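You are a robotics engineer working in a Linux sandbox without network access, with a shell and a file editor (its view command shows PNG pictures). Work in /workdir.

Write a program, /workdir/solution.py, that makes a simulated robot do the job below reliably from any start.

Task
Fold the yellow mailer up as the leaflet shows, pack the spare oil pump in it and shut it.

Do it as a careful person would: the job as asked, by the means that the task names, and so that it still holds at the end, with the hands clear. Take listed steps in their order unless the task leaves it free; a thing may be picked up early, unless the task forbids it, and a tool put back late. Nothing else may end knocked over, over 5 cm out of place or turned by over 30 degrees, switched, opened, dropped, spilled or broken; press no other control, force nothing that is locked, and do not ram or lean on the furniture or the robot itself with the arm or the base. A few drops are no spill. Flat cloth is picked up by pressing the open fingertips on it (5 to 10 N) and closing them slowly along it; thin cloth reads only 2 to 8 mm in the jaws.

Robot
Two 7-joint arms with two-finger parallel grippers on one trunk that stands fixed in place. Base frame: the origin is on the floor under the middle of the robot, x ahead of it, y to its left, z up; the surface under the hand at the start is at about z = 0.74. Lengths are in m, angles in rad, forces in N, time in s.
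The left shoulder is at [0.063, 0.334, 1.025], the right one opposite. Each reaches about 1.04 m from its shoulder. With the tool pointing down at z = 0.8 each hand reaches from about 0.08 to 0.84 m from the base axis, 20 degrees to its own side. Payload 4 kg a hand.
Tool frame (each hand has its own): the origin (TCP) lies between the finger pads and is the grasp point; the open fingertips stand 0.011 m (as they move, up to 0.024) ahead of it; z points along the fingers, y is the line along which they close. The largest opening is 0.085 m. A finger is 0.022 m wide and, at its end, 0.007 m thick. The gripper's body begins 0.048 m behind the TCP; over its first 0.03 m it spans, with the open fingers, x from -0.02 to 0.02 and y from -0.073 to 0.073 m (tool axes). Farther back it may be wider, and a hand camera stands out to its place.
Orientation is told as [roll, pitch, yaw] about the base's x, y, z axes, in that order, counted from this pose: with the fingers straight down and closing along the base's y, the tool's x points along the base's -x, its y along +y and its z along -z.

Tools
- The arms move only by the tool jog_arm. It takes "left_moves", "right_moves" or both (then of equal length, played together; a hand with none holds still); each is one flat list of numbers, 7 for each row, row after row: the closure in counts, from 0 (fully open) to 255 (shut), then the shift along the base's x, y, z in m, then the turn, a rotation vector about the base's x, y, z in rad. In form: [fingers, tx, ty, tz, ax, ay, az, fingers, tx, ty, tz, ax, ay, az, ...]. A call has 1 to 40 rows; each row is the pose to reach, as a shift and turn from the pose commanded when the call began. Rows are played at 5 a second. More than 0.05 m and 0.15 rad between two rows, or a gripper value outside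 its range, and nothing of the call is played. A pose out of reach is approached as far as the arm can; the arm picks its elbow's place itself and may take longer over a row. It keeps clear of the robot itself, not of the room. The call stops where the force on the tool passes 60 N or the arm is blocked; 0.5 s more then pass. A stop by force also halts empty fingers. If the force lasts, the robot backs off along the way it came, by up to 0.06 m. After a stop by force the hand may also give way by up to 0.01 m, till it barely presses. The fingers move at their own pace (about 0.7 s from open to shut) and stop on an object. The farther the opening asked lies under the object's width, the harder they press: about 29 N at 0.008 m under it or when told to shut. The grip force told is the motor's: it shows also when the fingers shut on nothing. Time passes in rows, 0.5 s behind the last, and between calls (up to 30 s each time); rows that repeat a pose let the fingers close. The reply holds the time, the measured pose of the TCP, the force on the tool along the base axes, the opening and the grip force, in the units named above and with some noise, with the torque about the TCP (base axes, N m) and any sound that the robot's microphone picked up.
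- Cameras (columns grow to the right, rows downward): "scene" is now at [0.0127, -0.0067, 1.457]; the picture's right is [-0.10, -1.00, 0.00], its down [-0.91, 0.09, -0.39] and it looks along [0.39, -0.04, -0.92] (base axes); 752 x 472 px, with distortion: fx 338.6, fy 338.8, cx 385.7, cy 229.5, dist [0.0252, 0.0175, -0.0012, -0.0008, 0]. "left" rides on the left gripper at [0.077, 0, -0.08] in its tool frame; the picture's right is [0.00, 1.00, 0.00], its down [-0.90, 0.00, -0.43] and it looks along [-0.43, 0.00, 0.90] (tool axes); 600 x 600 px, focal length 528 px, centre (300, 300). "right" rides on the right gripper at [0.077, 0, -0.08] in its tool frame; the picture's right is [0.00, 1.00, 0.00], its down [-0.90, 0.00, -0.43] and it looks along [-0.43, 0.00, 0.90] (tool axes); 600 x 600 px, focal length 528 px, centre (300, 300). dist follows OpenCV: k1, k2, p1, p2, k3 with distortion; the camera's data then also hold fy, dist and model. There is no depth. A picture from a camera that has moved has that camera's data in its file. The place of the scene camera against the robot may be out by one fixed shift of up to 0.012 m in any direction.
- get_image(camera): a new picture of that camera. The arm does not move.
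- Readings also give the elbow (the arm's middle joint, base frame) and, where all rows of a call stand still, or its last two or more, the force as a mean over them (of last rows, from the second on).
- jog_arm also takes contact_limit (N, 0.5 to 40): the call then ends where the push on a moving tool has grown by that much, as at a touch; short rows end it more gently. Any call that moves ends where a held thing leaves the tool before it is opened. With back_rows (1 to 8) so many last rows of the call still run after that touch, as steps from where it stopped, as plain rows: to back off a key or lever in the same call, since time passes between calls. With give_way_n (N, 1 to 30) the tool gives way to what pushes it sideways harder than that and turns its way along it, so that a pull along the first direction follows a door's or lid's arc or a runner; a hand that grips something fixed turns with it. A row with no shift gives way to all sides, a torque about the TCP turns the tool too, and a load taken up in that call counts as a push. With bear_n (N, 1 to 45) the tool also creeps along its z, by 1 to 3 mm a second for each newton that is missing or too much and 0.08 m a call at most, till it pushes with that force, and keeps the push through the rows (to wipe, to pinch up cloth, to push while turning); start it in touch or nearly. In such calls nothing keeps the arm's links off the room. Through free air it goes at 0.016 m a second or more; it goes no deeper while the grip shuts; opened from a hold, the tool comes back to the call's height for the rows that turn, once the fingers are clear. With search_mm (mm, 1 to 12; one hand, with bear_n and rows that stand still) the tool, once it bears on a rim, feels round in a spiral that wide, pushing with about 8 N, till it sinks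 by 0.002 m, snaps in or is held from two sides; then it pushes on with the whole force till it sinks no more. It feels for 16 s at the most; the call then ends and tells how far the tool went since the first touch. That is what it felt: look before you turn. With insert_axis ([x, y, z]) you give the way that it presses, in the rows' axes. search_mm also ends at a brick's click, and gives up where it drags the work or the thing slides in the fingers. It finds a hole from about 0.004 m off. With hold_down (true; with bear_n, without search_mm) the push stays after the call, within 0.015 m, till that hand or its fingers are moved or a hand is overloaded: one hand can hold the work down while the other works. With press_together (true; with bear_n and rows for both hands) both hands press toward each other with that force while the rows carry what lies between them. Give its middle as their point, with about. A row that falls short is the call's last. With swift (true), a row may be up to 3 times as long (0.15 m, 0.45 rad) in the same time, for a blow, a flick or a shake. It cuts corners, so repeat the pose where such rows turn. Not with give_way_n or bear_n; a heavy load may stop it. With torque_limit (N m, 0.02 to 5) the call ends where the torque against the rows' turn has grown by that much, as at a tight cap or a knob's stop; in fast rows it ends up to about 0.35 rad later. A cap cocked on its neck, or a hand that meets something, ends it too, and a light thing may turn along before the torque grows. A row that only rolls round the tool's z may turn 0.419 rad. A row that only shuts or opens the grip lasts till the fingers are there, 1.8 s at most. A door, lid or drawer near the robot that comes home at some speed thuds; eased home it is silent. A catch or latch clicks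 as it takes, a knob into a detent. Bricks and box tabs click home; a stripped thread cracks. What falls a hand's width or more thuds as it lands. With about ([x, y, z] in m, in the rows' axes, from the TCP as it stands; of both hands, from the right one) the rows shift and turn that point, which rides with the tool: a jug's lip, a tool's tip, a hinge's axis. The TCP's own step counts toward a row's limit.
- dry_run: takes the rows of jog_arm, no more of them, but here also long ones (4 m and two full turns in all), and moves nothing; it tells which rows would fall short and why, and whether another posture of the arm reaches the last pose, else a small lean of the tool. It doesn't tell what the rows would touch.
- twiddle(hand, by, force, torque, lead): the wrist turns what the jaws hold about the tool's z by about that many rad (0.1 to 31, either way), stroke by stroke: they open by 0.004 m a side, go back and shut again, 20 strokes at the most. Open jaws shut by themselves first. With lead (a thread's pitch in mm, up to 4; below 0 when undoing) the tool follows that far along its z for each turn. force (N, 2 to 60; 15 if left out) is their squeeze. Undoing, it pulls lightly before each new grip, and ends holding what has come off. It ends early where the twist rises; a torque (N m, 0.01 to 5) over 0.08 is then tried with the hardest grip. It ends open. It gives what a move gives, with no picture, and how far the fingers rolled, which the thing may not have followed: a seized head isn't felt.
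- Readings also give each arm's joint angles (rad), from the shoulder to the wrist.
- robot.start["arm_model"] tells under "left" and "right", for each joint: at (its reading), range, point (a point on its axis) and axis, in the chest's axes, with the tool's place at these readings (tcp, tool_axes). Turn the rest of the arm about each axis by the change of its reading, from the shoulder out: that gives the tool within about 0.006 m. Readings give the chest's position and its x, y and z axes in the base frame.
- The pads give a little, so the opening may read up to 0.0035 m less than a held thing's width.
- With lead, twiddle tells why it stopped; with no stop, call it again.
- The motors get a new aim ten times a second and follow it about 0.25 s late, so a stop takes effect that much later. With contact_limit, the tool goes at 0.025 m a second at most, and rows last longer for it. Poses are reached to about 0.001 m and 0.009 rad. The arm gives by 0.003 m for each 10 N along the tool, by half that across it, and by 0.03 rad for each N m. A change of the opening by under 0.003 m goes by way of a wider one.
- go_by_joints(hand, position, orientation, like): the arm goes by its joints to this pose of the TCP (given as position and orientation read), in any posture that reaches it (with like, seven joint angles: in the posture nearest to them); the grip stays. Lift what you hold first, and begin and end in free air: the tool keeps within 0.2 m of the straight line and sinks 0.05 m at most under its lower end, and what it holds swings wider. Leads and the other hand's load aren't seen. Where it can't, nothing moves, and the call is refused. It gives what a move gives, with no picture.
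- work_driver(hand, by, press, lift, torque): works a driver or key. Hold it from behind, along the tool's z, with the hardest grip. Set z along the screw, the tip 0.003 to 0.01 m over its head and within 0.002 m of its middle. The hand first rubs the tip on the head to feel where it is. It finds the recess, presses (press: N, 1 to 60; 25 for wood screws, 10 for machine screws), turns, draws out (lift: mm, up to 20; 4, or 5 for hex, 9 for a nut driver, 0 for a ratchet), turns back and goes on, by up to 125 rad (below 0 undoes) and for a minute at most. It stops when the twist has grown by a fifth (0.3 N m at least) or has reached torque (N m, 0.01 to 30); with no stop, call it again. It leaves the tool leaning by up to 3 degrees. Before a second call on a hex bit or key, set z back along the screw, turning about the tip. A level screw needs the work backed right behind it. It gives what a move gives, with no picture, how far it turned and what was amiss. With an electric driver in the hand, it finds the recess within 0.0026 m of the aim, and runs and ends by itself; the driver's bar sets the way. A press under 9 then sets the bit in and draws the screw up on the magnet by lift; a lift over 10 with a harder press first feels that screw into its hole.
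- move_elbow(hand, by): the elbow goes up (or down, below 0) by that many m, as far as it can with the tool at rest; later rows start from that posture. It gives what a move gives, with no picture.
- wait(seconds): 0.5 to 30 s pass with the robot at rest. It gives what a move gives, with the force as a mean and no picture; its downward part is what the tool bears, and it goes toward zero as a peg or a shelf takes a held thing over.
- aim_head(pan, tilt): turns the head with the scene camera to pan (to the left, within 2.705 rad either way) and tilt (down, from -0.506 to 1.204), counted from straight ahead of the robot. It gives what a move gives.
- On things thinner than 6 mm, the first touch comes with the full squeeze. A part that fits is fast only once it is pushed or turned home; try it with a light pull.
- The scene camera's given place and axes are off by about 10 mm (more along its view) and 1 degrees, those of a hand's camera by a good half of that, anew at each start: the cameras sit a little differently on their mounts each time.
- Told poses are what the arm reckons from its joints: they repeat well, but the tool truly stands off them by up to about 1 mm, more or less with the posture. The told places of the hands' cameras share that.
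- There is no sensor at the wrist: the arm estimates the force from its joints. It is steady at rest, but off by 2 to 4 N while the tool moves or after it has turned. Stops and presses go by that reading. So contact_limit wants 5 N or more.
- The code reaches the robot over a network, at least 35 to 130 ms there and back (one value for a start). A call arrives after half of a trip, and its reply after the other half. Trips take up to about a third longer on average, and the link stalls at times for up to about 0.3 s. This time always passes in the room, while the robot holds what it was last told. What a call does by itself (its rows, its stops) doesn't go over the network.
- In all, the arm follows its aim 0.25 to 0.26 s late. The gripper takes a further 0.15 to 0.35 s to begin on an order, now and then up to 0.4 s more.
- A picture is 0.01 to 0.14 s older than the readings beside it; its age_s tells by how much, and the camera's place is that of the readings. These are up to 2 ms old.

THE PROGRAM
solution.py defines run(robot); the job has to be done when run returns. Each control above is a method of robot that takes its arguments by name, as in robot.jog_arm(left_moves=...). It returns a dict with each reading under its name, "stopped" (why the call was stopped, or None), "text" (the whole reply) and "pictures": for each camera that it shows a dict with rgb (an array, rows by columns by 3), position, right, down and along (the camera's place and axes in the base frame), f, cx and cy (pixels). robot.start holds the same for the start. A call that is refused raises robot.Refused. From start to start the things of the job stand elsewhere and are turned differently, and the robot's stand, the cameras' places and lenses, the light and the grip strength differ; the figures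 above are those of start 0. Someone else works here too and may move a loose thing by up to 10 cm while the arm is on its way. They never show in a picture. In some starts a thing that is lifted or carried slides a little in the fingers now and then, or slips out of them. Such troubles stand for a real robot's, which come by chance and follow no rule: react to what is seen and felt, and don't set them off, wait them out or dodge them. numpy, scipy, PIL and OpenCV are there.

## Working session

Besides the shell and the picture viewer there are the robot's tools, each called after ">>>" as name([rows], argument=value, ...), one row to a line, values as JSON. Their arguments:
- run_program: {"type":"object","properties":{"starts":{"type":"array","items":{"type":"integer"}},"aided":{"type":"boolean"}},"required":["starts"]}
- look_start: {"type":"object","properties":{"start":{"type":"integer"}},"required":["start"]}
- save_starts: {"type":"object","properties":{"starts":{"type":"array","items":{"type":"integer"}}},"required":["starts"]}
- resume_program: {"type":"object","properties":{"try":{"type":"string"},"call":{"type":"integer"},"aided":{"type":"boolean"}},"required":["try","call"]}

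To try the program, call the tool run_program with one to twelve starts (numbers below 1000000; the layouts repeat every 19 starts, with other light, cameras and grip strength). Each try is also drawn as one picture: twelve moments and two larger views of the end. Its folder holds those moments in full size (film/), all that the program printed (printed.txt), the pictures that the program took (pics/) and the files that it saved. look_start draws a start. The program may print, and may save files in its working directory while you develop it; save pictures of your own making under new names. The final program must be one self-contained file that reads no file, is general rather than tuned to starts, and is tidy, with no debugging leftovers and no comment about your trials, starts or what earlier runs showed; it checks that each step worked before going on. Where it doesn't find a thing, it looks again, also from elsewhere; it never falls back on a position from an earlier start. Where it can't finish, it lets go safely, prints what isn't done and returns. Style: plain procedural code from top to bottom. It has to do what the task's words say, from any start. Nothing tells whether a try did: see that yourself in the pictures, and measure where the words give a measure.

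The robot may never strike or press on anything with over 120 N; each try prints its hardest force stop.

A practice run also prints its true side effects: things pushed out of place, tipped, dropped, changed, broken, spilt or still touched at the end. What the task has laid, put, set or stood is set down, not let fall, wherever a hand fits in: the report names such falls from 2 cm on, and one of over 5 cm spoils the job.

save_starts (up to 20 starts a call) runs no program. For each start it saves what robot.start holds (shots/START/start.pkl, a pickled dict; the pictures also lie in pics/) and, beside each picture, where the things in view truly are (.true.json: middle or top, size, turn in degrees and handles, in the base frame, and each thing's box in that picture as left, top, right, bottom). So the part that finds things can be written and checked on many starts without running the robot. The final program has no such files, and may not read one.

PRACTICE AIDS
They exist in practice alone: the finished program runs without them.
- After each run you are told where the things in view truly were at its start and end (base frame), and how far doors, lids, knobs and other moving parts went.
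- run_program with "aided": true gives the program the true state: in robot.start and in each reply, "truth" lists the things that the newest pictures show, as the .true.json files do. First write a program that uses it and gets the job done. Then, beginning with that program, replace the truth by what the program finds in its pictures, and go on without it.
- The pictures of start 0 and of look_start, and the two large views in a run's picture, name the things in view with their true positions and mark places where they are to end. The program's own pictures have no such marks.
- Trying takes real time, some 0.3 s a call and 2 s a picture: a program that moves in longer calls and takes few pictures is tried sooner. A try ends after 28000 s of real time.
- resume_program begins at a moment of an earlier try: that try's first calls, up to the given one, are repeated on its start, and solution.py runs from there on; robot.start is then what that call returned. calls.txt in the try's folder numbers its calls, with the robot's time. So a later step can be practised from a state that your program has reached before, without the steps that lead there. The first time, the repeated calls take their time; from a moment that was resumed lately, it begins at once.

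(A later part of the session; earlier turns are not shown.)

```bash
cd /workdir && cat steps.py
```

```text
# ---------------------------------------------------------------- moves that many steps share

def other(hand):
    return HANDS[1 - HANDS.index(hand)]


def work_with(hand):
    """Lets v point towards this hand's side of the mailer, and returns the other hand."""
    S.mirror = 1 if hand == 'right' else -1
    return other(hand)


def expect(angles):
    S.angles = {**S.angles, **angles}


def home():
    """Both hands up and out of the scene camera's way, with shut fingers."""
    away = [hand for hand in HANDS if np.abs(S.pose[hand] - rest_pose(hand)).max() > 1]
    if away:
        clear = {hand: within_reach(hand, raised(S.pose[hand], 260)) for hand in away}
        go({hand: [pose, opened(pose, 0)] for hand, pose in clear.items()}, 40)
    for hand in away:
        swing(hand, rest_pose(hand))


def arrive(hand, hover, elbow_in=0):
    """Swings a hand to its pose over the mailer and makes sure that the mailer has stayed where it was."""
    before = S.frame
    swing(hand, hover, elbow_in)
    locate(hand)
    if np.hypot(*(S.frame - before)[:2]) > 20 or abs(wrap(S.frame[2] - before[2])) > 10:
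        raise Failed('the mailer has moved')


def press(touches, newtons):
    """Presses fingertips down at poses where they just touch."""
    go({hand: [up(pose, 30), up(pose, 6)] for hand, pose in touches.items()}, hold=2)
    free = {hand: force(hand)[2] for hand in touches}
    depth = {hand: newtons / 2.0 for hand in touches}
    for _ in range(3):
        go({hand: up(touches[hand], -depth[hand]) for hand in touches}, 5, hold=2)
        missing = {hand: newtons - force(hand)[2] + free[hand] for hand in touches}
        if max(map(abs, missing.values())) < 3:
            return
        depth = {hand: depth[hand] + np.clip(missing[hand] / 1.6, -6, 6) for hand in touches}


def hold_down(hand, spot, newtons, height=90):
    """Holds the card to the table with shut fingertips; `spot` is u, v, lean and yaw."""
    arrive(hand, up(on_card(*spot), height))
    press({hand: on_card(*spot)}, newtons)


def let_go(*hands):
    goals = {hand: vec(*up(measured(hand), 25)[:3], *S.pose[hand][3:]) for hand in hands}
    move(goals, 8) or go(goals, 8)


def withdraw():
    """Lets go of whatever is held or pressed and backs both hands out along their fingers."""
    for hand in HANDS:
        now = measured(hand)
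        if now[2] < 250:
            loose = opened(now, now[6] + 20 * (now[6] - S.pose[hand][6] > 2))
            for pose in (loose, drawn_back(loose, 15), drawn_back(loose, 80)):
                move({hand: pose}, 12, hold=1)


def flap_pose(hinge, outward, d, z, lean, yaw, gap):
    """Pose whose outer pad ends d beyond a crease and z over the table, leaning outward."""
    e = vec(cos(outward), sin(outward))
    side = np.sign(e @ vec(-sin(yaw), cos(yaw)))
    return at((*(vec(*hinge) + d * e), z), lean * e, yaw, gap, (0, side * gap / 2, 0))


def flick_up(hand, hinge, outward, length, yaw):
    """Raises a flat flap by pushing on its edge while the other hand holds the blank down."""
    def pad(d, z):
        return flap_pose(hinge, outward, d, z, 6, yaw, 52)
    holder = other(hand)
    go({hand: [pad(length + 6, 80), pad(length + 6, 50)]}, 40, hold=1)
    locate(hand)
    go({hand: [pad(length + 6, z) for z in (10, 5, 1, -2.5)]}, hold=2)
    floor = np.clip(measured(hand)[2] - pad(0, 0)[2], -2.5, 2) - 1.2
    log('floor %.1f' % (floor + 1.2))  #D
    held = S.pose[holder]
    brace = held + 5 * vec(cos(S.frame[2] + S.mirror * outward), sin(S.frame[2] + S.mirror * outward), 0, 0, 0, 0, 0)
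    way = [pad(length - push, floor) for push in (0, 5, 9, 11)]
    way += [pad((length - 11) * cos(a), (length - 3) * sin(a)) for a in (4, 9, 15, 22, 29, 36, 43, 50)]
    go({holder: brace, hand: way}, 30)
    log('flick')  #D
    go({holder: held, hand: [pad(length - 11, 0.7 * length), pad(length + 12, 0.65 * length)]}, 5)
    log('rest')  #D


def under_flap(hinge, outward, length, yaw, angle, depth=12, gap=52):
    """Pose whose outer pad carries a flap at this angle, reaching `depth` past its edge."""
    slope = max(angle, 65)
    d = length * cos(angle) + 1.5 * sin(angle) - depth * cos(slope)
    z = 1.5 + length * sin(angle) - 1.5 * cos(angle) - depth * sin(slope)
    return flap_pose(hinge, outward, d, z, 25, yaw, gap)


# ---------------------------------------------------------------- finding things and making room

def overlook(hand, out, z, lean, camera_inside=False):
    """A look at the mailer from the hand's own side, with the hand `out` beside its middle."""
    side = 1 if hand == 'left' else -1
    middle = shape(numbers())[0].mean(0)
    yaw = 180 + 90 * side * (-1 if camera_inside else 1)
    swing(hand, vec(middle[0], middle[1] + side * out, z, 0, side * lean, yaw, 0))
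    return look(hand)


def find_blank():
    """Finds the blank with the head, and sets the head's camera right by the closer view of a hand."""
    home()
    for pan, tilt in ((0.15, 1.05), (0.4, 0.95), (-0.15, 0.95)):
        note(S.robot.aim_head(pan=pan, tilt=tilt))
        S.mounts = np.zeros(18)
        views = look('scene')
        search(views[0])
        if fit(views, spread(10, mounts=['scene'])) < 0.6:
            continue
        closer = overlook('left' if S.frame[1] > 20 else 'right', 100, 290, 0)
        fit(closer, spread(30), (60, 40, 25, 15, 8, 5))
        home()
        if fit(closer + views, spread(10, mounts=['scene']), (50, 30, 15, 8, 5, 3, 3)) > 0.5:
            return
    raise Failed('the blank is not to be found')


def feel_table():
    """Finds the table's height by pressing lightly on the blank with each hand."""
    heights = []
    for hand in HANDS:
        hold_down(hand, (0, 0, (0, 0), 180 - S.frame[2]), 10)
        heights.append(measured(hand)[2] - tip_reach(0) - 3)
        home()
    print('heights', np.round(heights, 2))  #D
    S.table += np.mean(heights)


def calibrate():
    """Works out how the three cameras sit on their mounts from looks at the flat blank."""
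    feel_table()
    views = []
    for hand in HANDS:
        views += overlook(hand, 100, 280, 0) + overlook(hand, 45, 280, 25, True) + overlook(hand, 230, 150, 25)
        home()
    views += look('scene')
    S.calibrated = fit(views, spread(15, mounts=CAMERAS), (25, 15, 8, 5, 3, 2, 1.5, 1.5, 1.5)) > 0.7


def pick_spots(near_edge):
    flat = vec(min(max(450, near_edge + 100), S.behind - 230), 130, FLAT_HEADING)
    box = vec(min(max(445, near_edge + 80), S.behind - 175), np.clip(S.right_end + 530, 100, 150), BOX_HEADING)
    S.spots = flat, box
    S.spot = flat


def choose_spot():
    """Picks the place to work at, between the table's near edge and what stands behind the blank."""
    view = locate()[0]
    rows, columns = np.indices(view.table.shape)
    x, y = on_level(view, np.c_[columns.ravel(), rows.ravel()], 0).T.reshape(2, *rows.shape)
    own = cv2.dilate(silhouette(view, numbers()), np.ones((11, 11))) | cv2.dilate(np.uint8(view.red), np.ones((75, 75)))
    blocked = cv2.morphologyEx(np.uint8(~view.table & (own == 0)), cv2.MORPH_OPEN, np.ones((5, 5))) > 0
    band = blocked & (y > -130) & (y < 430)
    near_edge = x[band & (x < S.frame[0])].max(initial=200)
    S.behind = x[band & (x > S.frame[0])].min(initial=900)
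    S.right_end = y[blocked & (abs(x - near_edge - 140) < 70) & (y < -130)].max(initial=-600)
    pick_spots(near_edge)
    print('room', np.round([near_edge, S.behind, S.right_end]), np.round(S.spots).tolist())  #D


def slide_path(heading, turn):
    """The frames that the blank passes on its way to the spot while it turns by so much."""
    pivot = vec(20, 0, 0)
    start = vec(*S.frame[:2], 0) + rot([0, 0, S.frame[2]]) @ pivot
    goal = vec(*S.spot, 0) + rot([0, 0, heading]) @ pivot
    for f in np.linspace(0, 1, 16):
        outline = (SAMPLES[:, 1:4] - pivot) @ rot([0, 0, -S.frame[2] - f * turn])
        centre = start + min(1, 3 * f) * (goal - start)
        if f:
            centre[0] = min(centre[0], S.behind - 20 - outline[:, 0].max())
        yield centre, outline + centre


def find_pump():
    """Where the pump lies, as the head sees it or else as the right hand does from a few places."""
    pump = see_pump(look('scene')[0])
    for y in (-150, 50, -330):
        if pump is None:
            swing('right', vec(S.spot[0] + 50, y, 300, 0, 0, 180, 0))
            pump = see_pump(look('right')[0])
    if pump is None:
        raise Failed('the pump is not to be found')
    return pump


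def pump_grip(place, yaw, z=9):
    """The hand across a pump at this place, leaning a little so as to clear the lid."""
    mailer, S.frame = S.frame, place - vec(0, 0, 90)
    pose = at((0, 0, z), (-5, 0), yaw, 34)
    S.frame = mailer
    return pose


def take_pump(heading):
    """Grips the pump so that it can be put down along this heading; returns the yaw of the grip."""
    S.mirror = 1
    pump = find_pump()
    for _ in range(5):
        pump[2] = heading + (pump[2] - heading + 90) % 180 - 90
        yaw = min((90, 270), key=lambda yaw: abs(wrap(pump[2] + yaw - 270)) + abs(wrap(heading + yaw - 270)))
        swing('right', up(pump_grip(pump, yaw), 110))
        seen = see_pump(look('right')[0])
        print('pump', np.round(pump), seen if seen is None else np.round(seen), true_pump())  #D
        if seen is None:
            home()
            pump = find_pump()
            continue
        turn = (seen[2] - pump[2] + 90) % 180 - 90
        if np.hypot(*(seen - pump)[:2]) < 30 and abs(turn) < 15:
            grip = pump_grip(vec(*seen[:2], pump[2] + turn), yaw)
            go({'right': [opened(drawn_back(grip, 90), 70), opened(drawn_back(grip, 55), 70), opened(grip, 70)]}, 15)
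            go({'right': opened(grip, 20)}, hold=3)
            if not holds_pump():
                raise Failed('the fingers missed the pump')
            return yaw
        pump = seen
    raise Failed('the pump does not stay in one place')


def holds_pump():
    return 26 < measured('right')[6] < 42


def carry_pump(way):
    if not move({'right': [opened(pose, 20) for pose in way]}, 20, 5, carrying=True) or not holds_pump():
        raise Failed('the pump slipped out of the fingers')


def set_pump_down(pose, gap):
    """Lowers the pump until the surface takes it, lets go and draws the hand out."""
    move({'right': opened(drawn_back(pose, -5), 20)}, 4, carrying=True, contact_limit=7)
    log('down %.1f' % (measured('right') - pose)[2])  #D
    loose = opened(drawn_back(measured('right'), 1), gap)
    go({'right': loose}, hold=3)
    go({'right': drawn_back(loose, 200)})


def pump_in_the_way():
    """How far to the right the pump must lie, if it does not yet, for the blank and the hands to pass."""
    swept = [outline[:, 1].min() for _, outline in slide_path(FLAT_HEADING, wrap(FLAT_HEADING - S.frame[2]))]
    limit = min(S.spot[1] - 275, min(swept) - 15)
    pump = find_pump()
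    return limit if pump[1] + 55 * abs(sin(pump[2])) + 17 * abs(cos(pump[2])) > limit else None


def park_pump():
    limit = pump_in_the_way()
    if limit is not None:
        yaw = take_pump(0)
        put = pump_grip(vec(S.spot[0], max(limit - 45, S.right_end + 45), 0), yaw)
        carry_pump([up(S.pose['right'], 25), up(put, 25), up(put, 18)])
        set_pump_down(put, 60)


def slide_blank():
    """Slides and turns the blank under one fingertip of each hand."""
    left = wrap(FLAT_HEADING - S.frame[2])
    stroke = np.clip(1.2 * left + 3 * np.sign(left), -90, 90)
    ways = {hand: [] for hand in HANDS}
    mailer = S.frame
    for k, (centre, _) in enumerate(list(slide_path(FLAT_HEADING, stroke / 1.2))):
        for hand, side in zip(HANDS, (1, -1)):
            S.frame = vec(*(centre + rot([0, 0, stroke * (k / 15 - 0.5)]) @ vec(0, 95 * side, 0))[:2], 0)
            inward = SHOULDERS[hand][:2] - S.frame[:2]
            lean = inward / np.hypot(*inward) * np.clip((np.hypot(*inward) - 480) / 9, -5, 25) + vec(0, 8 * side)
            ways[hand].append(on_card(0, 0, lean, 180 + stroke * (k / 15 - 0.5)))
    S.frame = mailer
    for hand in HANDS:
        swing(hand, up(ways[hand][0], 100))
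    view = look('scene')[0]
    if (silhouette(view, numbers()) & view.table).sum() > 0.12 * silhouette(view, numbers()).sum():
        raise Failed('the blank has moved')
    press({hand: way[0] for hand, way in ways.items()}, 12)
    go({hand: way + S.pose[hand] - way[0] for hand, way in ways.items()}, 8, 4, hold=1)
    let_go(*HANDS)


def turn_box(heading):
    """Takes the mailer by its front wall and slides it to the spot."""
    def grip(gap):
        return at((-57.5, -28, 28), (-3, 0), 90, gap)
    S.mirror = 1
    arrive('right', up(grip(0), 120))
    go({'right': [up(grip(45), 60), grip(45)]}, 15)
    go({'right': grip(0)}, hold=3)
    if not 1.5 < measured('right')[6] < 6:
        raise Failed('the fingers missed the front wall')
    way = []
    for S.frame in np.linspace(S.frame, (*S.spot, S.frame[2] + wrap(heading - S.frame[2])), 21):
        way.append(grip(0))
    go({'right': way}, 10, 4, hold=1)
    go({'right': grip(45)}, hold=2)
    go({'right': up(grip(45), 80)})


def at_spot(heading, within=20):
    return np.hypot(*(S.frame[:2] - S.spot)) < within and abs(wrap(S.frame[2] - heading)) < within / 3


# ---------------------------------------------------------------- front and back wall

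def fold_front_wall():
    S.mirror = 1
    crease = (-56.5, -30), 180
    hold_down('left', (25, -30, (28, 0), 90), 28)
    swing('right', flap_pose(*crease, 61, 90, 6, 90, 52))
    flick_up('right', *crease, 54.8, 90)
    crease = (-56.5, 35), 180
    go({'right': [flap_pose(*crease, 67, 30, 25, 90, 52), flap_pose(*crease, 60, 3.5, 25, 90, 52)]}, 10)
    go({'right': [under_flap(*crease, 54.8, 90, a) for a in np.arange(17, 158, 5)]})
    log('157')  #D
    wait(9)
    go({'right': [under_flap(*crease, 54.8, 90, a) for a in np.arange(150, 74, -5)]})
    go({'right': drawn_back(S.pose['right'], 50)})
    let_go('left')
    expect({'front': 87, 'left front ear': -14, 'right front ear': -14})


def raise_back_wall():
    """Lifts the tuck flap, grips it and pulls lid and back wall up by it, keeping them taut."""
    def grip(chord, radius):
        along = 65 + 0.36 * chord
        tip = vec(56.5, -30, 1.5) + radius * vec(cos(chord), 0, sin(chord)) + 28 * vec(cos(along), 0, sin(along))
        return at(tip, (90 - along, 0), 90)
    S.mirror = 1
    crease = (220.5, -30), 0
    hold_down('right', (160, -30, (-30, -15), 0), 28, 120)
    swing('left', flap_pose(*crease, 56, 90, 6, 90, 52))
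    flick_up('left', *crease, 50, 90)
    go({'left': [flap_pose(*crease, 62, 30, 25, 90, 52), flap_pose(*crease, 55, 3.5, 25, 90, 52)]}, 10)
    go({'left': [under_flap(*crease, 50, 90, *x) for x in np.linspace((15, 11, 52), (65, 22, 14), 11)]}, 3)
    go({'left': grip(0, 164)}, 2, hold=4)
    log('grip')  #D
    if not 1.5 < measured('left')[6] < 6:
        raise Failed('the fingers missed the tuck flap')
    let_go('right')
    hold = on_card(14, -30, (-34, -15), 0)
    go({'right': [up(S.pose['right'], 40), up(hold, 65)]})
    press({'right': hold}, 28)
    go({'left': [grip(a, 164 + min(8, a / 2)) for a in np.arange(5, 111, 5)]})
    wait(8)
    log('pulled')  #D
    go({'left': [grip(a, 164) for a in np.arange(105, 64, -5)]})
    loose = opened(S.pose['left'], 50)
    go({'left': loose}, hold=3)
    go({'left': drawn_back(loose, 50)})
    let_go('right')
    expect({'back': 56, 'lid': 1.5, 'tuck': 14})


def set_back_wall():
    """Pushes the back wall far past upright, so that it springs back to about upright."""
    def behind(angle, off=0, v=-65):
        point = vec(56.5, v, 1.5) + 43 * vec(cos(angle), 0, sin(angle)) + (1.5 + off) * vec(sin(angle), 0, -cos(angle))
        return at(point, (np.interp(angle, [55, 90, 150], [54, 22, 0]), 0), 180, 0, (-11, 0, 0))
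    S.mirror = 1
    hold_down('right', (-10, -170, (-20, -22), 135), 32, 120)
    locate('right')
    first = min(55, S.angles['back'] - 3)
    swing('left', up(behind(first, 8, 200), 100))
    go({'left': [behind(first, 8, 200), behind(first, 8)]}, 15)
    go({'left': [behind(a) for a in np.linspace(first + 4, 159, 21)]})
    log('159')  #D
    wait(9)
    go({'left': [behind(a) for a in np.arange(150, 69, -5)]})
    go({'left': S.pose['left'] + 60 * vec(cos(S.frame[2]), sin(S.frame[2]), 0.5, 0, 0, 0, 0)})
    let_go('right')
    expect({'back': 86, 'left back ear': -12, 'right back ear': -12})


# ---------------------------------------------------------------- ears and side walls

def hold_base(holder):
    hold_down(holder, (-6, -20, (-6, -8), 0), 26, 240)


def ear_pose(end, angle, off=0):
    """Shut fingertips behind the back (end 1) or front (end -1) ear at this angle."""
    normal = vec(end * cos(angle), sin(angle), 0)
    point = vec(57.5 * end, 85, np.interp(angle, [30, 150], [20, 11])) + 35 * vec(-end * sin(angle), cos(angle), 0)
    steps = [20, 40, 60, 120, 150]
    lean = np.interp(angle, steps, [0, -20, -20, -20, -22]), np.interp(angle, steps, [45, 35, 25, 25, 30])
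    return against(point + (1.5 + off) * normal, normal, lean if end > 0 else (np.interp(angle, [60, 150], [0, 10]), 27), 0)


def fold_ears(hand):
    holder = work_with(hand)
    hold_base(holder)
    arrive(hand, drawn_back(ear_pose(1, -20, 8), 200), 20)
    for end, name in ((1, 'back ear'), (-1, 'front ear')):
        if S.angles[f'{hand} {name}'] > 60:
            continue
        start = ear_pose(end, -20, 8)
        go({hand: [raised(S.pose[hand], 130), raised(drawn_back(start, 70), 130), drawn_back(start, 70)]}, 40, 8)
        go({hand: [start] + [ear_pose(end, a) for a in np.arange(-10, 151, 10)]}, 15)
        log('150')  #D
        wait(7)
        go({hand: [ear_pose(end, a) for a in np.arange(140, 69, -10)] + [drawn_back(ear_pose(end, 70), 70)]})
        expect({f'{hand} {name}': 87, name.split()[0]: 83})
    let_go(holder)


def square_ends(hand):
    """Folding the ears leaves the end walls leaning out; a nudge stands them up again."""
    def front(u):
        return against((u, 55, 42), (-1, 0, 0), (-20, 20), 0)

    def back(u):
        return against((u, 45, 198), (1, 0, 0), (10, 20), 0)
    arrive(hand, raised(back(110), 270))
    go({hand: [back(110), back(36)]}, 10, hold=8)
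    go({hand: [back(80), up(back(80), 50), raised(front(-75), 270), front(-75)]}, 30)
    go({hand: front(-54)}, 4, hold=8)
    go({hand: [front(-75), raised(front(-75), 200)]}, 20)
    log('square')  #D
    expect({'front': 88, 'back': 88})


def on_inner_wall(outer, top, inner, d, lean, off=0):
    """Shut fingertips on the inner wall, d from its crease, with the side's three creases at these angles."""
    point = vec(-4, 88.5, 1.5)
    for length, slope in zip((55.2, 6.3, d), np.cumsum((outer, top, inner))):
        point += length * vec(0, cos(slope), sin(slope))
    normal = vec(0, sin(slope), -cos(slope))
    return against(point + (1.5 + off) * normal, normal, (-4, lean), 0)


def leading(v, z, lean, gap):
    """Pose with the inner finger's outer edge at (v, z), over the middle of a side wall."""
    return at((-4, v, z), (-4, lean), 0, gap, (0, -gap / 2 - 6.5, 0))


def roll_side(hand):
    """Stands the side up and bends its top over, so that it springs back to a roof shape."""
    def carry(angle):
        return flap_pose((0, 88.5), 90, 90 * cos(angle), 1.5 + 90 * sin(angle), 25, 0, np.interp(angle, [25, 70], [52, 30]))
    crease = (0, 150), 90
    swing(hand, flap_pose(*crease, 60, 200, 6, 0, 52), 20)
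    flick_up(hand, *crease, 54, 0)
    go({hand: [flap_pose(*crease, 67, 30, 25, 0, 52), flap_pose(*crease, 60, 3.5, 25, 0, 52)]}, 10)
    go({hand: [under_flap(*crease, 54, 0, a) for a in np.arange(17, 63, 5)] + [carry(a) for a in np.arange(30, 106, 5)]})
    log('arc')  #D
    go({hand: [carry(a) for a in np.arange(95, 54, -10)]}, 12)
    go({hand: [drawn_back(S.pose[hand], 35), leading(180, 110, 35, 0), on_inner_wall(49, 2, 17, 10, 35, 25)]}, 15)
    go({hand: [on_inner_wall(a, 5, 20, 10, 35) for a in np.arange(49, 90, 5)]})
    go({hand: [on_inner_wall(91, t, 30, 14, np.interp(t, [15, 100], [25, 0])) for t in (15, 45, 75, 90, 105)]}, 3, hold=2)
    log('top')  #D
    back = [on_inner_wall(*a, 14, 20) for a in np.linspace((91, 95, 30), (52, 48, 17), 6)]
    go({hand: back + [on_inner_wall(52, 48, 17, 14, 25, 10)]}, 10)
    log('roof')  #D


def pinch_side(hand):
    """Gathers the roof between the jaws, which swings the inner wall down, and presses its tabs into their slots."""
    holder = other(hand)
    gather = (125, 90, 25, 60), (100, 85, 25, 60), (80, 80, 25, 60), (60, 70, 25, 60), (44, 58, 25, 60), (43, 55, 25, 46)
    for p in gather:
        go({hand: leading(*p)}, 6)
    log('gather')  #D
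    let_go(holder)
    go({holder: up(S.pose[holder], 200) + vec(0, 60 * S.mirror, 0, 0, 0, 0, 0)}, 40)
    go({hand: [leading(42, 42, 17, 44), leading(45, 27, 8, 39)]}, 4, 4, hold=1)
    for _ in range(3):
        go({hand: [leading(52, 14, 0, 31), leading(56, 8, 0, 27)]}, 4, 4, hold=1)
        log('low')  #D
        go({hand: [leading(83 - gap, 8, 0, gap) for gap in (23, 19, 15, 11, 7)] + [leading(79, 8, 0, 0)]}, hold=3)
        log('pinched')  #D
        if measured(hand)[6] < 11:
            break
    go({hand: up(S.pose[hand], -12)}, 4, hold=2)
    log('pressed')  #D
    go({hand: opened(up(S.pose[hand], 12), 70)}, hold=3)
    go({hand: up(S.pose[hand], 80)})


def seat_side(hand):
    """Presses the ridge of a side wall home; tells whether the fingertip found it at its full height."""
    def ridge(z):
        return at((-4, 82.5, z), (-4, 0), 0)
    go({hand: ridge(85)}, hold=3)
    go({hand: [ridge(62), ridge(45)]}, 5, hold=3)
    height = measured(hand)[2] - tip_reach(0)
    log('seat %.1f' % height)  #D
    go({hand: ridge(110)})
    return 53 < height < 60


def fold_side(hand):
    holder = work_with(hand)
    hold_base(holder)
    if hand == 'right':
        square_ends(hand)
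    roll_side(hand)
    pinch_side(hand)
    seat_side(hand)
    expect({f'{hand} outer': 89.5, f'{hand} top': 93, f'{hand} inner': 87, 'front': 86.5, 'back': 86.5})


# ---------------------------------------------------------------- packing and shutting

def pack_pump():
    locate()
    yaw = take_pump(S.frame[2] + 90)

    def over(u, v, z):
        return at((u, v, z), (-5, 0), yaw, 34)
    carry_pump([up(S.pose['right'], 25), over(-25, 230, 34), over(-25, 175, 90)])
    locate()
    carry_pump([over(-25, 175, 90), over(-25, 0, 90), over(-5, 0, 80), over(1, 0, 60), over(1, 0, 30)])
    set_pump_down(over(1, 0, 12), 44)


def pump_inside():
    swing('left', at((-25, 0, 230)))
    pump = see_pump(look('left')[0])
    home()
    if pump is None:
        return False
    ends = [vec(*(pump - S.frame)[:2], 0) + way * vec(cos(pump[2]), sin(pump[2]), 0) for way in (-55, 55)]
    print('pump ends', np.round(ends @ rot([0, 0, S.frame[2]])), true_pump(), np.round(pump))  #D
    return bool((abs(ends @ rot([0, 0, S.frame[2]]))[:, :2] < (32, 74)).all())


def on_lid(slope, s, v=0):
    """Point of the lid, s from its crease, when it stands at this slope (90 upright, 180 shut)."""
    return vec(np.interp(slope, [90, 110], [59.9, 56.5]) + s * cos(slope), v, 56.5 + s * sin(slope))


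def fold_wing(hand):
    """One hand steadies the lid by its tuck flap while the other folds a wing."""
    def grip(gap):
        return at(on_lid(87, 109, -30) + 28 * vec(cos(100), 0, sin(100)), (-9, -30), 92.4, gap)

    def behind(angle, off=0):
        normal = vec(cos(angle), sin(angle), 0)
        point = on_lid(87, 66, 77) + 33 * vec(-sin(angle), cos(angle), 0) + (1.5 + off) * normal
        return against(point, normal, (np.interp(angle, [0, 60, 150], [10, 0, -22]), 30), 0)
    holder = work_with(hand)
    arrive(holder, drawn_back(grip(0), 110))
    go({holder: [drawn_back(grip(70), 60), grip(70)]}, 15)
    go({holder: grip(0)}, hold=3)
    log('grip')  #D
    if not 1.5 < measured(holder)[6] < 6:
        raise Failed('the fingers missed the tuck flap')
    swing(hand, drawn_back(behind(-30, 10), 140))
    go({hand: [behind(-30, 10)] + [behind(a) for a in np.arange(-22, 159, 10)]})
    log('158')  #D
    wait(7)
    go({hand: [behind(a) for a in np.arange(150, 69, -10)] + [drawn_back(behind(70), 140)]})
    go({holder: grip(50)}, hold=2)
    go({holder: drawn_back(grip(50), 90)})
    expect({f'{hand} wing': 88})


def fold_tuck():
    """Presses down on the tuck flap's edge, along the lid, so that only the flap's crease gives."""
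    def on_edge(angle):
        way = vec(cos(87 + angle), 0, sin(87 + angle))
        edge = on_lid(87, 109) + 50 * way + 1.5 * vec(way[2], 0, -way[0])
        return at(edge) if angle <= 93 else at(edge - 10 * way, off=(-10, 0, 0))
    S.mirror = 1
    arrive('right', up(on_edge(13), 70))
    go({'right': up(on_edge(13), 6)}, hold=1)
    go({'right': [on_edge(a) for a in np.arange(17, 123, 5)]}, 4)
    log('122')  #D
    wait(7)
    go({'right': [on_edge(a) for a in np.arange(120, 59, -10)] + [up(on_edge(60), 60)]})
    expect({'tuck': 70})


def shut_lid():
    """One hand backs the box; the other, astride the lid's corner, brings it down and steers the tuck flap in."""
    def backstop(off):
        return against((-60 - off, 72, 25), (-1, 0, 0), (-12, 35), 270)

    def astride(slope, s, lean, gap, off=0):
        point = on_lid(slope, s, 15) + (1.5 + off) * vec(sin(slope), 0, -cos(slope))
        return at(point, (lean, 0), 90, gap, (0, -gap / 2, 0))
    S.mirror = 1
    arrive('right', drawn_back(backstop(12), 120))
    go({'right': [backstop(12), backstop(0)]}, 15)
    start = astride(87, 90, 0, 85, 16)
    swing('left', up(start, 110))
    go({'left': [up(start, 60), start]}, 15)
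    go({'left': [astride(a, 95, 0, 85) for a in np.arange(92, 137, 4)]}, 10)
    log('136')  #D
    go({'left': astride(136, 96, 0, 52)}, hold=2)
    for p in (140, 83, -7), (146, 73, -11), (153, 66, -14), (160, 61, -16), (165, 59, -16):
        go({'left': astride(*p, 52)}, 3)
        log(str(p))  #D
    go({'left': [astride(168, 62, -12, 70), astride(173, 62, -6, 85), astride(180, 62, 0, 85), astride(188, 62, 0, 85)]}, 2, hold=2)
    log('shut')  #D
    go({'left': [astride(170, 62, 0, 85), up(astride(170, 62, 0, 85), 60)], 'right': [backstop(12), drawn_back(backstop(12), 120)]}, 10)
    expect({'back': 91, 'lid': 91, 'tuck': 88})


# ---------------------------------------------------------------- the job

FLAT_HEADING, BOX_HEADING = 60, 180


def folded(least):
    """Whether the scene camera shows these creases folded at least so far."""
    view = locate()[0]
    measure_folds(view, {name: range(0, 101, 5) for name in least})
    print('folds', {name: round(S.angles[name]) for name in least})  #D
    return all(S.angles[name] >= angle for name, angle in least.items())


def carry_out(what, step, done, heading=None, tries=3):
    """Repeats a step until it is seen to have worked, first bringing the mailer back if it has strayed."""
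    for _ in range(tries):
        stage(what)  #D
        try:
            if heading is not None and not at_spot(heading, 36):
                put_in_place(heading)
            step()
        except Failed as trouble:
            print(f'{what}: {trouble}')
            withdraw()
        home()
        log('end')  #D
        if done():
            return
    raise Failed(f'"{what}" did not work')


def put_in_place(heading):
    def in_place():
        locate()
        return at_spot(heading)
    if S.angles['front'] > 60:
        carry_out('turn the box', lambda: turn_box(heading), in_place)
    elif not in_place():
        carry_out('slide the blank', slide_blank, in_place, tries=6)


def job():
    yield find_blank
    yield choose_spot
    yield lambda: carry_out('move the pump aside', park_pump, lambda: pump_in_the_way() is None)
    yield lambda: put_in_place(FLAT_HEADING)
    yield calibrate
    yield lambda: carry_out('fold the front wall', fold_front_wall, lambda: folded({'front': 70}), FLAT_HEADING)
    yield lambda: carry_out('raise the back wall', raise_back_wall, lambda: folded({'back': 40}), FLAT_HEADING)
    yield lambda: carry_out('set the back wall', set_back_wall, lambda: folded({'back': 75}), FLAT_HEADING)
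    for hand in ('right', 'left'):
        yield lambda: carry_out(f'fold the {hand} ears', lambda: fold_ears(hand), lambda: folded({f'{hand} back ear': 45, f'{hand} front ear': 45}), BOX_HEADING)
    for hand in ('right', 'left'):
        yield lambda: carry_out(f'fold the {hand} side', lambda: fold_side(hand), lambda: folded({f'{hand} outer': 75}), BOX_HEADING, 1)
    yield lambda: carry_out('pack the pump', pack_pump, pump_inside, BOX_HEADING)
    for hand in ('right', 'left'):
        yield lambda: carry_out(f'fold the {hand} wing', lambda: fold_wing(hand), lambda: folded({f'{hand} wing': 60}), BOX_HEADING)
    yield lambda: carry_out('fold the tuck flap', fold_tuck, lambda: folded({'tuck': 55}), BOX_HEADING)
    yield lambda: carry_out('shut the lid', shut_lid, lambda: folded({'lid': 85}), BOX_HEADING, 1)
```

```bash
cd /workdir && cat vision.py && cat dev.py main.py mk.py pr.sh ed.py
```

```text
# ---------------------------------------------------------------- the mailer's shape
# Its frame has u from the middle of the base towards the lid, and v across. Each panel has its
# parent, a point and the direction of its crease, and its outline as it lies in the flat blank.

def both_halves(half):
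    return half + [(u, -v) for u, v in half[::-1]]


EAR = [(59, 85), (59, 134), (63, 137.8), (94, 137.8), (108, 112), (109.5, 85)]
TAB = [(18, 203.5), (21.5, 206.5), (38.5, 206.5), (42, 203.5)]
WING = [(114.5, 77), (116, 85), (120, 93), (127, 101.5), (138, 110), (150, 117.5), (162, 123.5), (199, 123.5), (215, 77)]
PANELS = {
    'base': (None, (0, 0), (1, 0), both_halves([(-56.5, 88.5), (56.5, 88.5)])),
    'front': ('base', (-56.5, 0), (0, 1), both_halves([(-56.5, 85.5), (-111.3, 85.5)])),
    'back': ('base', (56.5, 0), (0, -1), both_halves([(56.5, 85.5), (111.5, 85.5)])),
    'lid': ('back', (111.5, 0), (0, -1), both_halves([(111.5, 78.2), (222, 78.2)])),
    'tuck': ('lid', (220.5, 0), (0, -1), both_halves([(220.5, 72.5), (250.5, 72.5), (258, 70.5), (264, 66), (268.7, 60), (270.5, 52.5)])),
}
for SIDE, SIGN in (('right', 1), ('left', -1)):
    for NAME, PARENT, CREASE, OUTLINE in (
            ('front ear', 'front', 85, [(-u, v) for u, v in EAR]),
            ('back ear', 'back', 85, EAR),
            ('wing', 'lid', 77, WING),
            ('outer', 'base', 88.5, [(-58, 88.5), (58, 88.5), (58, 144.8), (-58, 144.8)]),
            ('top', f'{SIDE} outer', 143.7, [(-54, 143.7), (54, 143.7), (54, 150), (-54, 150)]),
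            ('inner', f'{SIDE} top', 150, [(-54, 150), (54, 150), (51, 203.5), (-51, 203.5)]),
            ('front tab', f'{SIDE} inner', 203.5, [(-u, v) for u, v in TAB]),
            ('back tab', f'{SIDE} inner', 203.5, TAB)):
        PANELS[f'{SIDE} {NAME}'] = PARENT, (0, SIGN * CREASE), (SIGN, 0), [(u, SIGN * v) for u, v in OUTLINE]


def edge_samples():
    """Rows of panel number, point and direction along all edges of both faces of every panel."""
    rows = []
    for k, panel in enumerate(PANELS.values()):
        corners = vec(*panel[3])
        for a, b in zip(corners, np.roll(corners, -1, 0)):
            length = np.linalg.norm(b - a)
            for p in np.linspace(a, b, int(length / 3) + 2):
                rows += [(k, *p, face, *(b - a) / length, 0) for face in (-1.5, 1.5)]
    return vec(*rows)


SAMPLES = edge_samples()
OWNER = SAMPLES[:, 0].astype(int)
CAMERAS = ('scene', 'left', 'right')
ANGLES, MOUNTS = slice(4, 4 + len(PANELS)), slice(4 + len(PANELS), None)


def numbers():
    """The mailer's place, height and fold angles and the cameras' mounting errors, in one row."""
    return vec(*S.frame, 0, *S.angles.values(), *S.mounts)


def shape(state):
    """The edge samples and their directions in the base frame."""
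    placed = {None: (rot([0, 0, state[2]]), vec(state[0], state[1], 1.5 + state[3]))}
    turns = rot(state[ANGLES, None] * vec(*[(*panel[2], 0) for panel in PANELS.values()]))
    for (name, (parent, crease, _, _)), turn in zip(PANELS.items(), turns):
        before, origin = placed[parent]
        placed[name] = before @ turn, origin + before @ (np.eye(3) - turn) @ vec(*crease, 0)
    turns, origins = (vec(*[placed[name][k] for name in PANELS])[OWNER] for k in (0, 1))
    return origins + np.einsum('nij,nj->ni', turns, SAMPLES[:, 1:4]), np.einsum('nij,nj->ni', turns, SAMPLES[:, 4:])


# ---------------------------------------------------------------- pictures

MAP_CORNER, MAP_SIZE, MAP_STEP = vec(950, 750), (700, 420), 2.0


def read_picture(camera, picture):
    """A pinhole view with its colours sorted; the scene picture becomes a map of the table."""
    view = SimpleNamespace(camera=camera, position=1000 * vec(*picture['position']), f=picture['f'],
                           axes=vec(picture['right'], picture['down'], picture['along']),
                           centre=vec(picture['cx'], picture['cy']) - 0.5)
    rgb = np.asarray(picture['rgb'], np.float32)
    if camera == 'scene':
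        lens = vec([view.f, 0, view.centre[0]], [0, picture.get('fy', view.f), view.centre[1]], [0, 0, 1])
        view.f = (view.position[2] - S.table) / MAP_STEP
        view.centre = (MAP_CORNER - view.position[:2])[::-1] / MAP_STEP
        above = vec([view.f, 0, view.centre[0]], [0, view.f, view.centre[1]], [0, 0, 1])
        told, view.axes = view.axes, vec([0, -1, 0], [-1, 0, 0], [0, 0, -1])
        grid = cv2.initUndistortRectifyMap(lens, vec(*picture.get('dist', [0] * 5)), view.axes @ told.T, above, MAP_SIZE, cv2.CV_32FC1)
        rgb = cv2.remap(rgb, *grid, cv2.INTER_CUBIC).clip(0)
    red, green, blue = cv2.split(cv2.GaussianBlur(rgb, (0, 0), 0.8))
    bluish = (blue > 1.15 * red + 5) & (blue > 50)
    if bluish.mean() > 0.02:
        blue = blue * 1.5 / np.median(blue[bluish] / (red[bluish] + 1))
    warmth = (red - blue) / (red + blue + 10)
    view.table = (warmth < -0.09) & (blue > 35)
    view.red = (warmth > 0.25) & (green < 0.5 * red)
    view.card = (warmth > 0.36) & (green > 0.6 * red)
    view.grey = (abs(warmth) < 0.25) & ~view.table & (red > 70)
    view.edge, view.normal = card_outline(view, blue - 0.35 * red, (warmth > 0.17) & (green > 0.55 * red))
    return view


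def card_outline(view, tone, warm):
    """Where card borders on the table, to a fraction of a pixel, and the directions towards the table."""
    gx, gy = cv2.Sobel(tone, cv2.CV_32F, 1, 0), cv2.Sobel(tone, cv2.CV_32F, 0, 1)
    slope = np.hypot(gx, gy)
    rows, columns = np.nonzero(cv2.Canny(gx.astype(np.int16), gy.astype(np.int16), 25, 50, L2gradient=True))
    points = np.c_[columns, rows].astype(float)
    normal = np.c_[gx[rows, columns], gy[rows, columns]] / slope[rows, columns, None]
    before, here, after = (sample(slope, points + k * normal) for k in (-1, 0, 1))
    points += normal * np.clip((after - before) / np.maximum(4 * here - 2 * (before + after), 1), -1, 1)[:, None]
    card_near = np.max([sample(view.card, points - k * normal) for k in ((3, 5) if view.camera == 'scene' else (3, 6, 10, 14))], 0)
    keep = (sample(view.table, points + 3 * normal) > 0.5) & (sample(warm, points - 2.5 * normal) > 0.5) & (card_near > 0.5)
    return points[keep], normal[keep]


def sample(image, pixels):
    return map_coordinates(image.astype(np.float32), pixels.T[::-1], order=1)


def mount(view, state):
    error = state[MOUNTS].reshape(3, 6)[CAMERAS.index(view.camera)]
    return view.position - vec(0, 0, S.table) + error[:3] @ view.axes, rot(error[3:]) @ view.axes


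def project(view, points, state):
    """The pixels of points in the base frame, and the millimetres that a pixel spans there."""
    position, turn = mount(view, state)
    local = (points - position) @ turn.T
    scale = np.maximum(local[:, 2], 1) / view.f
    return view.centre + local[:, :2] / scale[:, None], scale


def on_level(view, pixels, z):
    position, turn = mount(view, numbers())
    rays = np.c_[pixels - view.centre, np.full(len(pixels), view.f)] @ turn
    return (position + rays * (z - position[2]) / rays[:, 2:])[:, :2]


def silhouette(view, state, zoom=1):
    pixels, scale = project(view, shape(state)[0], state)
    mask = np.zeros(np.multiply(view.card.shape, zoom), np.uint8)
    for k in range(len(PANELS)):
        corners = pixels[(OWNER == k) & (scale > 0.04)]
        if len(corners) > 2:
            cv2.fillConvexPoly(mask, cv2.convexHull(np.int32(8 * (zoom * (corners + 0.5) - 0.5))), 1, shift=3)
    return mask


def match(view, state, reach):
    """Pairs the outline seen with the model's: sample numbers, pixels seen, normals and distances in mm."""
    points, along = shape(state)
    pixels, scale = project(view, points, state)
    normal = (project(view, points + along, state)[0] - pixels)[:, ::-1] * [1, -1]
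    normal /= np.linalg.norm(normal, axis=1, keepdims=True) + 1e-9
    mask = silhouette(view, state, 3)
    ahead, behind = (sample(mask, 3 * (pixels + 0.5 + k * normal) - 0.5) > 0.5 for k in (0.7, -0.7))
    index = np.nonzero((ahead != behind) & (scale > 0.04))[0]
    if not len(index) or not len(view.edge):
        return index[:0], view.edge[:0], view.edge[:0], scale[:0]
    normal[ahead] *= -1
    pull = 4 * reach / np.median(scale[index])
    _, nearest = cKDTree(np.c_[pixels[index], pull * normal[index]]).query(np.c_[view.edge, pull * view.normal])
    index = index[nearest]
    offset = (view.edge - pixels[index]) * scale[index, None]
    across = (offset * normal[index]).sum(1)
    aside = np.sqrt(np.maximum((offset ** 2).sum(1) - across ** 2, 0))
    facing = (view.normal * normal[index]).sum(1) > 0.8
    return index, view.edge, normal[index], np.hypot(across, np.maximum(aside - 2, 0)) + reach * 3 * ~facing


def fit(views, spread, reaches=(12, 8, 5, 3, 2, 1.5, 1.5)):
    """Adjusts the state until the model's outline lies on the one seen; `spread` is how unsure each number is."""
    prior = numbers()
    state, free = prior.copy(), np.nonzero(spread)[0]
    for reach in reaches:
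        pairs, weights = [], []
        for view in views:
            coarse = 1.5 if view.camera == 'scene' else 1
            index, seen, normal, distance = match(view, state, reach * coarse)
            near = distance < reach * coarse
            scale = project(view, shape(state)[0][index[near]], state)[1]
            pairs.append((view, index[near], seen[near], normal[near] * scale[:, None]))
            weights.append((1 - (distance[near] / reach / coarse) ** 2) * np.sqrt(scale / 20) / np.hypot(0.3, 0.3 * scale))

        def misfit(trial):
            points = shape(trial)[0]
            gaps = [((seen - project(view, points[index], trial)[0]) * normal).sum(1) for view, index, seen, normal in pairs]
            return np.r_[np.concatenate(gaps) * np.concatenate(weights), (trial - prior)[free] / spread[free]]
        now = misfit(state)
        slopes = vec(*[(misfit(state + 0.01 * np.eye(len(state))[k]) - now) / 0.01 for k in free]).T
        state[free] -= np.linalg.lstsq(slopes, now, rcond=None)[0]
    S.frame, S.table, S.mounts = vec(*state[:2], state[2] % 360), S.table + state[3], state[MOUNTS]
    S.angles = dict(zip(PANELS, state[ANGLES]))
    S.doubt = np.sqrt(np.diag(np.linalg.inv(slopes.T @ slopes)))[:3]  #D
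    return fit_quality(views)


def fit_quality(views):
    """The share of the outline seen around the mailer that the model explains."""
    state, explained, seen = numbers(), 0, 1
    for view in views:
        index, _, _, distance = match(view, state, 3)
        scale = project(view, shape(state)[0][index], state)[1]
        explained += scale[distance < 2 + scale].sum()
        seen += scale[distance < 70].sum()
    return explained / seen


def search(view):
    """Tries the mailer's silhouette at all places and headings on the map of the table."""
    evidence = cv2.resize(view.card.astype(np.float32) - view.table, None, fx=0.5, fy=0.5, interpolation=cv2.INTER_AREA)
    evidence = cv2.copyMakeBorder(evidence, 80, 80, 80, 80, cv2.BORDER_CONSTANT)
    state, best = numbers(), -np.inf
    middle = on_level(view, vec(MAP_SIZE) / 2, 0)[0]
    for heading in range(0, 360, 4):
        state[:3] = *middle, heading
        mask = silhouette(view, state)[MAP_SIZE[1] // 2 - 160:, MAP_SIZE[0] // 2 - 160:][:320, :320]
        pattern = (1.5 * mask - 0.5 * cv2.dilate(mask, np.ones((19, 19)))).astype(np.float32)
        _, score, _, pixel = cv2.minMaxLoc(cv2.matchTemplate(evidence, pattern[::2, ::2], cv2.TM_CCORR))
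        if score > best:
            best, S.frame = score, vec(*on_level(view, 2 * vec(pixel), 0)[0], heading)


def spread(place=6, folds=3, mounts=()):
    errors = [[12, 12, 12, 1, 1, 1] if camera in mounts else [0] * 6 for camera in CAMERAS]
    angles = [folds if abs(angle) > 1 else 0 for angle in S.angles.values()]
    return vec(place, place, place / 2, 2 if len(mounts) > 1 else 0, *angles, *np.ravel(errors))


def look(*cameras):
    return [read_picture(camera, S.robot.get_image(camera=camera)['pictures'][camera]) for camera in cameras]


def locate(*hands):
    """Brings the mailer's frame up to date from the scene camera and the cameras of these hands."""
    views = look('scene', *hands)
    before = S.frame, S.angles
    if fit(views, spread()) < 0.6 or np.hypot(*(S.frame - before[0])[:2]) > 12:
        S.angles = before[1]
        search(views[0])
        if fit(views, spread()) < 0.6:
            S.frame, S.angles = before
            raise Failed('the mailer is not to be seen clearly')
    return views


def measure_folds(view, choices):
    """Sets these creases, in turn, to those of their possible angles that agree best with the picture."""
    evidence = view.card.astype(int) - view.table
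    for name, angles in 2 * list(choices.items()):
        def agreement(angle):
            state = numbers()
            state[ANGLES][list(PANELS).index(name)] = angle
            return (silhouette(view, state) * evidence).sum() - 0.5 * abs(angle - S.angles[name])
        S.angles = {**S.angles, name: max([S.angles[name], *angles], key=agreement)}


def see_pump(view):
    """The middle of the pump and the heading of its brass end, found by its red motor; None if it is not in view."""
    count, labels = cv2.connectedComponents(cv2.dilate(view.red.astype(np.uint8), np.ones((7, 7))))
    for label in 1 + np.argsort(-np.bincount(labels[view.red], minlength=count)[1:])[:5]:
        points = on_level(view, np.argwhere((labels == label) & view.red)[:, ::-1], 24)
        middle, size, heading = cv2.minAreaRect(points.astype(np.float32))
        if 34 < max(size) < 70 and 20 < min(size) < 45 and 150 < middle[0] < 850 and abs(middle[1]) < 550:
            heading += 90 * (size[1] > size[0])
            beyond = vec(*[(a, b, 0) for a in range(30, 62, 2) for b in range(-10, 11, 2)])

            def head(way):
                pixels = project(view, vec(*middle, 28) + beyond @ rot([0, 0, -way]), numbers())[0]
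                return sample(view.grey, pixels).sum() - sample(view.table, pixels).sum()
            heading = max(heading, heading + 180, key=head)
            return vec(middle[0] + 22 * cos(heading), middle[1] + 22 * sin(heading), heading)
    return None


# ---- dev
import json, time
TR = {}; LAST = {}; CALLS = [0]; CUR = [0]; NEW = [{}]
class Proxy:
    def __init__(s, r): s.r = r; s.start = r.start; s.Refused = r.Refused
    def __getattr__(s, n):
        f = getattr(s.r, n)
        def call(**k):
            CALLS[0] += 1
            r = f(**k)
            if 'truth' in r:
                NEW[0] = {t['name'].replace('yellow mailer ', ''): t for t in r['truth']}; TR.update(NEW[0])
            if r.get('stopped'): print('   STOPPED #%d' % CALLS[0], r['stopped'][:110])
            if 'left_position' in r:
                extra = [(k, v) for k, v in r.items() if k.split('_')[0] not in HANDS and 'joints allow' not in k and k not in ('text', 'truth', 'pictures', 'arm_model', 'stopped', 'clock', 'chest position', 'chest axes', 'head pan, tilt') and 'mean' not in k and not k.startswith('stopped')]
                if extra: print('   TEXT #%d' % CALLS[0], extra)
            return r
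        return call
def short(n): return ''.join(w[0] for w in n.split()) if n != 'lid' else 'lid'
def tip_of(h, off=(0, 0, 0)):
    p = measured(h); q = p[:3] + axes(p) @ (vec(*off) + vec(0, 0, tip_reach(p[6]))) - vec(*S.frame[:2], 0)
    return np.round(rot([0, 0, -S.frame[2]]) @ q, 1).tolist()
def fm(h): return np.round(rot([0, 0, -S.frame[2]]) @ force(h)).astype(int).tolist()
def frame_error():
    f = true_frame()
    return f is not None and np.round([*(rot([0, 0, -S.frame[2]])[:2, :2] @ (f[:2] - S.frame[:2])), wrap(f[2] - S.frame[2])], 1).tolist()
def log(tag=''):
    cur = NEW[0]
    s = ' '.join('%s=%.0f' % (short(n), t['now']) for n, t in sorted(cur.items()) if 'now' in t and abs(t['now'] - LAST.get(n, 0)) > 0.7)
    LAST.update({n: t['now'] for n, t in cur.items() if 'now' in t and abs(t['now'] - LAST.get(n, 0)) > 0.7})
    m = cur.get('yellow mailer')
    print(' %-8s #%d t=%.0f' % (tag, CALLS[0], S.reply['clock']), s, '| d', frame_error(), 'tilt %s' % m['tilt'] if m and m['tilt'] else '', '| L', fm('left'), 'R', fm('right'), *['%s gap %.1f f %.0f' % (h[0], 1000 * S.reply[h + '_finger_gap'], S.reply[h + '_grip_force']) for h in HANDS if S.reply[h + '_finger_gap'] > 0.001 and S.reply[h + '_grip_force'] > 1])
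def true_frame():
    T = NEW[0]
    if 'yellow mailer' not in T: return None
    m = T['yellow mailer']; c = [m['centre']]; ang = [m['yaw'] + 90]
    P = {n: vec(*T[n]['pivot']) for n in ('left outer wall', 'right outer wall', 'front wall', 'back wall') if n in T}
    for a, b in (('left outer wall', 'right outer wall'), ('front wall', 'back wall')):
        if a in P and b in P: c.append((P[a] + P[b]) / 2)
    for a, b in (('left inner wall', 'right inner wall'), ('left wall top', 'right wall top'), ('left outer wall', 'right outer wall')):
        if a in T and b in T:
            d = vec(*T[a]['pivot']) - vec(*T[b]['pivot']); ang.append(np.degrees(np.arctan2(-d[0], d[1])))
    return vec(*1000 * np.mean(c, 0)[:2], ang[0] + np.mean([wrap(a - ang[0]) for a in ang]))
def true_pump():
    t = TR.get('spare oil pump')
    return t and ([round(1000 * x) for x in t['centre']], t['yaw'], t['tilt'])
def pic(c): return S.robot.get_image(camera=c)
_fit = fit
def fit(views, *a):
    t = time.process_time(); q = _fit(views, *a)
    print('   fit #%d' % CALLS[0], ''.join(v.camera[0] for v in views), 'q=%.2f' % q, np.round(S.frame, 1), 'err', frame_error(), 'doubt', np.round(S.doubt, 1), 'z %.1f' % S.table, 'cpu %.1f' % (time.process_time() - t))
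    return q
def stage(what): print('== %s  #%d t=%.0f' % (what, CALLS[0], S.reply['clock']))
def dump():
    d = {k: np.round(getattr(S, k), 3).tolist() for k in ('frame', 'mounts', 'table', 'spot', 'behind', 'right_end', 'mirror') if hasattr(S, k)}
    d['angles'] = {k: round(float(a), 1) for k, a in S.angles.items() if a}; d['pose'] = {h: np.round(S.pose[h], 2).tolist() for h in HANDS}
    print('STATE', CUR[0], CALLS[0], json.dumps(d))
def restore(call, d):
    CALLS[0] = call
    for k, v in d.items():
        if k == 'angles': S.angles.update(v)
        elif k == 'pose': S.pose = {h: vec(*p) for h, p in v.items()}
        else: setattr(S, k, vec(*v) if isinstance(v, list) else v)
def joints(): print('   J', S.reply['left_joint angles'], S.reply['right_joint angles'], 'elbows', S.reply['left_elbow'], S.reply['right_elbow'])
def run(robot):
    begin(Proxy(robot))
    try:
        if RESUME: restore(*RESUME)
        for CUR[0], step in enumerate(job()):
            if FIRST <= CUR[0] <= FINAL: dump(); step()
        CUR[0] = FINAL + 1; dump()
        print('DONE', S.reply['clock'])
    except Exception:
        import traceback; t = traceback.format_exc(); print(t.splitlines()[-1] if 'Failed' in t.splitlines()[-1] else t[-700:]); joints(); log('exc')
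    finally: print('\n' * 3000)
_move = move
def move(ways, *a, **k):
    ok = _move(ways, *a, **k)
    for h in ways:
        d = measured(h) - S.pose[h]
        if np.linalg.norm(d[3:6]) > 2.5 or np.linalg.norm(d[:3]) > 4 + 1.2 * np.linalg.norm(force(h)):
            print('   DRIFT #%d' % CALLS[0], h, np.round(d, 1), np.round(S.pose[h], 1), S.reply[h + '_joint angles'])
    return ok
def here(call, frame=None, mirror=None, gaps=(0, 0)):
    CALLS[0] = call
    if frame is not None: S.frame = vec(*frame)
    if mirror: S.mirror = mirror
    for h, g in zip(HANDS, gaps):
        S.pose[h][5] = 180; S.pose[h] = opened(measured(h), g)
def J(h): print('  ', np.round(measured(h)).astype(int), 'J', S.reply[h + '_joint angles'], 'E', np.round(1000 * vec(*S.reply[h + '_elbow'])).astype(int))
def exp():
    hand = 'right'; work_with(hand)
    here(146, (413.7, 131, 180.4), 1, (0, 0))
    J('left'); J(hand)
    start = ear_pose(1, -20, 8)
    way = [S.pose[hand], raised(S.pose[hand], 130), raised(drawn_back(start, 70), 130), drawn_back(start, 70)]
    for a, b in zip(way, way[1:]):
        for p in np.linspace(a, b, 4)[1:]:
            go({hand: p}, 40, 8); J(hand)
            if S.reply['right_elbow'][1] < -0.42 and S.reply['right_elbow'][0] > 0.28: return
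def job():
    yield from [None] * 8
    yield exp
"""mk.py [first final [run]] builds the dev program; mk.py final builds the clean one."""
import sys, glob, json, py_compile, re
a = sys.argv[1:]
parts = ''.join(open(f).read() for f in ('core.py', 'vision.py', 'steps.py'))
if a == ['final']:
    text = ''.join(l for l in parts.splitlines(True) if not l.rstrip().endswith('#D')) + open('run.py').read()
else:
    first, final = (int(a[0]), int(a[1])) if a else (0, 99)
    resume = None
    if len(a) > 2:
        R = glob.glob('runs/%03d_start%s' % (int(a[2]), a[3] if len(a) > 3 else '*'))[0]
        for l in open(R + '/printed.txt'):
            if l.startswith('STATE %d ' % first):
                _, _, call, d = l.split(' ', 3); resume = int(call), json.loads(d)
        print('try', R[5:], 'call', resume[0])
    text = parts + open('dev.py').read() + 'FIRST, FINAL, RESUME = %r, %r, %r\n' % (first, final, resume) + open('main.py').read()
open('solution.py', 'w').write(text); py_compile.compile('solution.py', doraise=True)
# pr.sh [run number [start]] : the prints of a run
if [ -n "$2" ]; then R=runs/$(printf %03d $1)_start$2; elif [ -n "$1" ]; then R=$(ls -d runs/$(printf %03d $1)_* | head -1); else R=$(ls -d runs/* | tail -1); fi; echo $R; grep -v '^$' $R/printed.txt | sed 's/^\(STATE [0-9]* [0-9]*\).*/\1/; s/ doubt.*//; s/  */ /g' | cut -c1-${W:-170}
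def sub(f,*pairs):
    s=open(f).read()
    for a,b in pairs:
        assert s.count(a)==1,(f,a,s.count(a)); s=s.replace(a,b)
    open(f,'w').write(s)
def between(f,a,b,new):
    s=open(f).read(); assert s.count(a)==1,(a,s.count(a)); i=s.index(a); j=s.index(b,i+1) if b else len(s); open(f,'w').write(s[:i]+new+s[j:])
```

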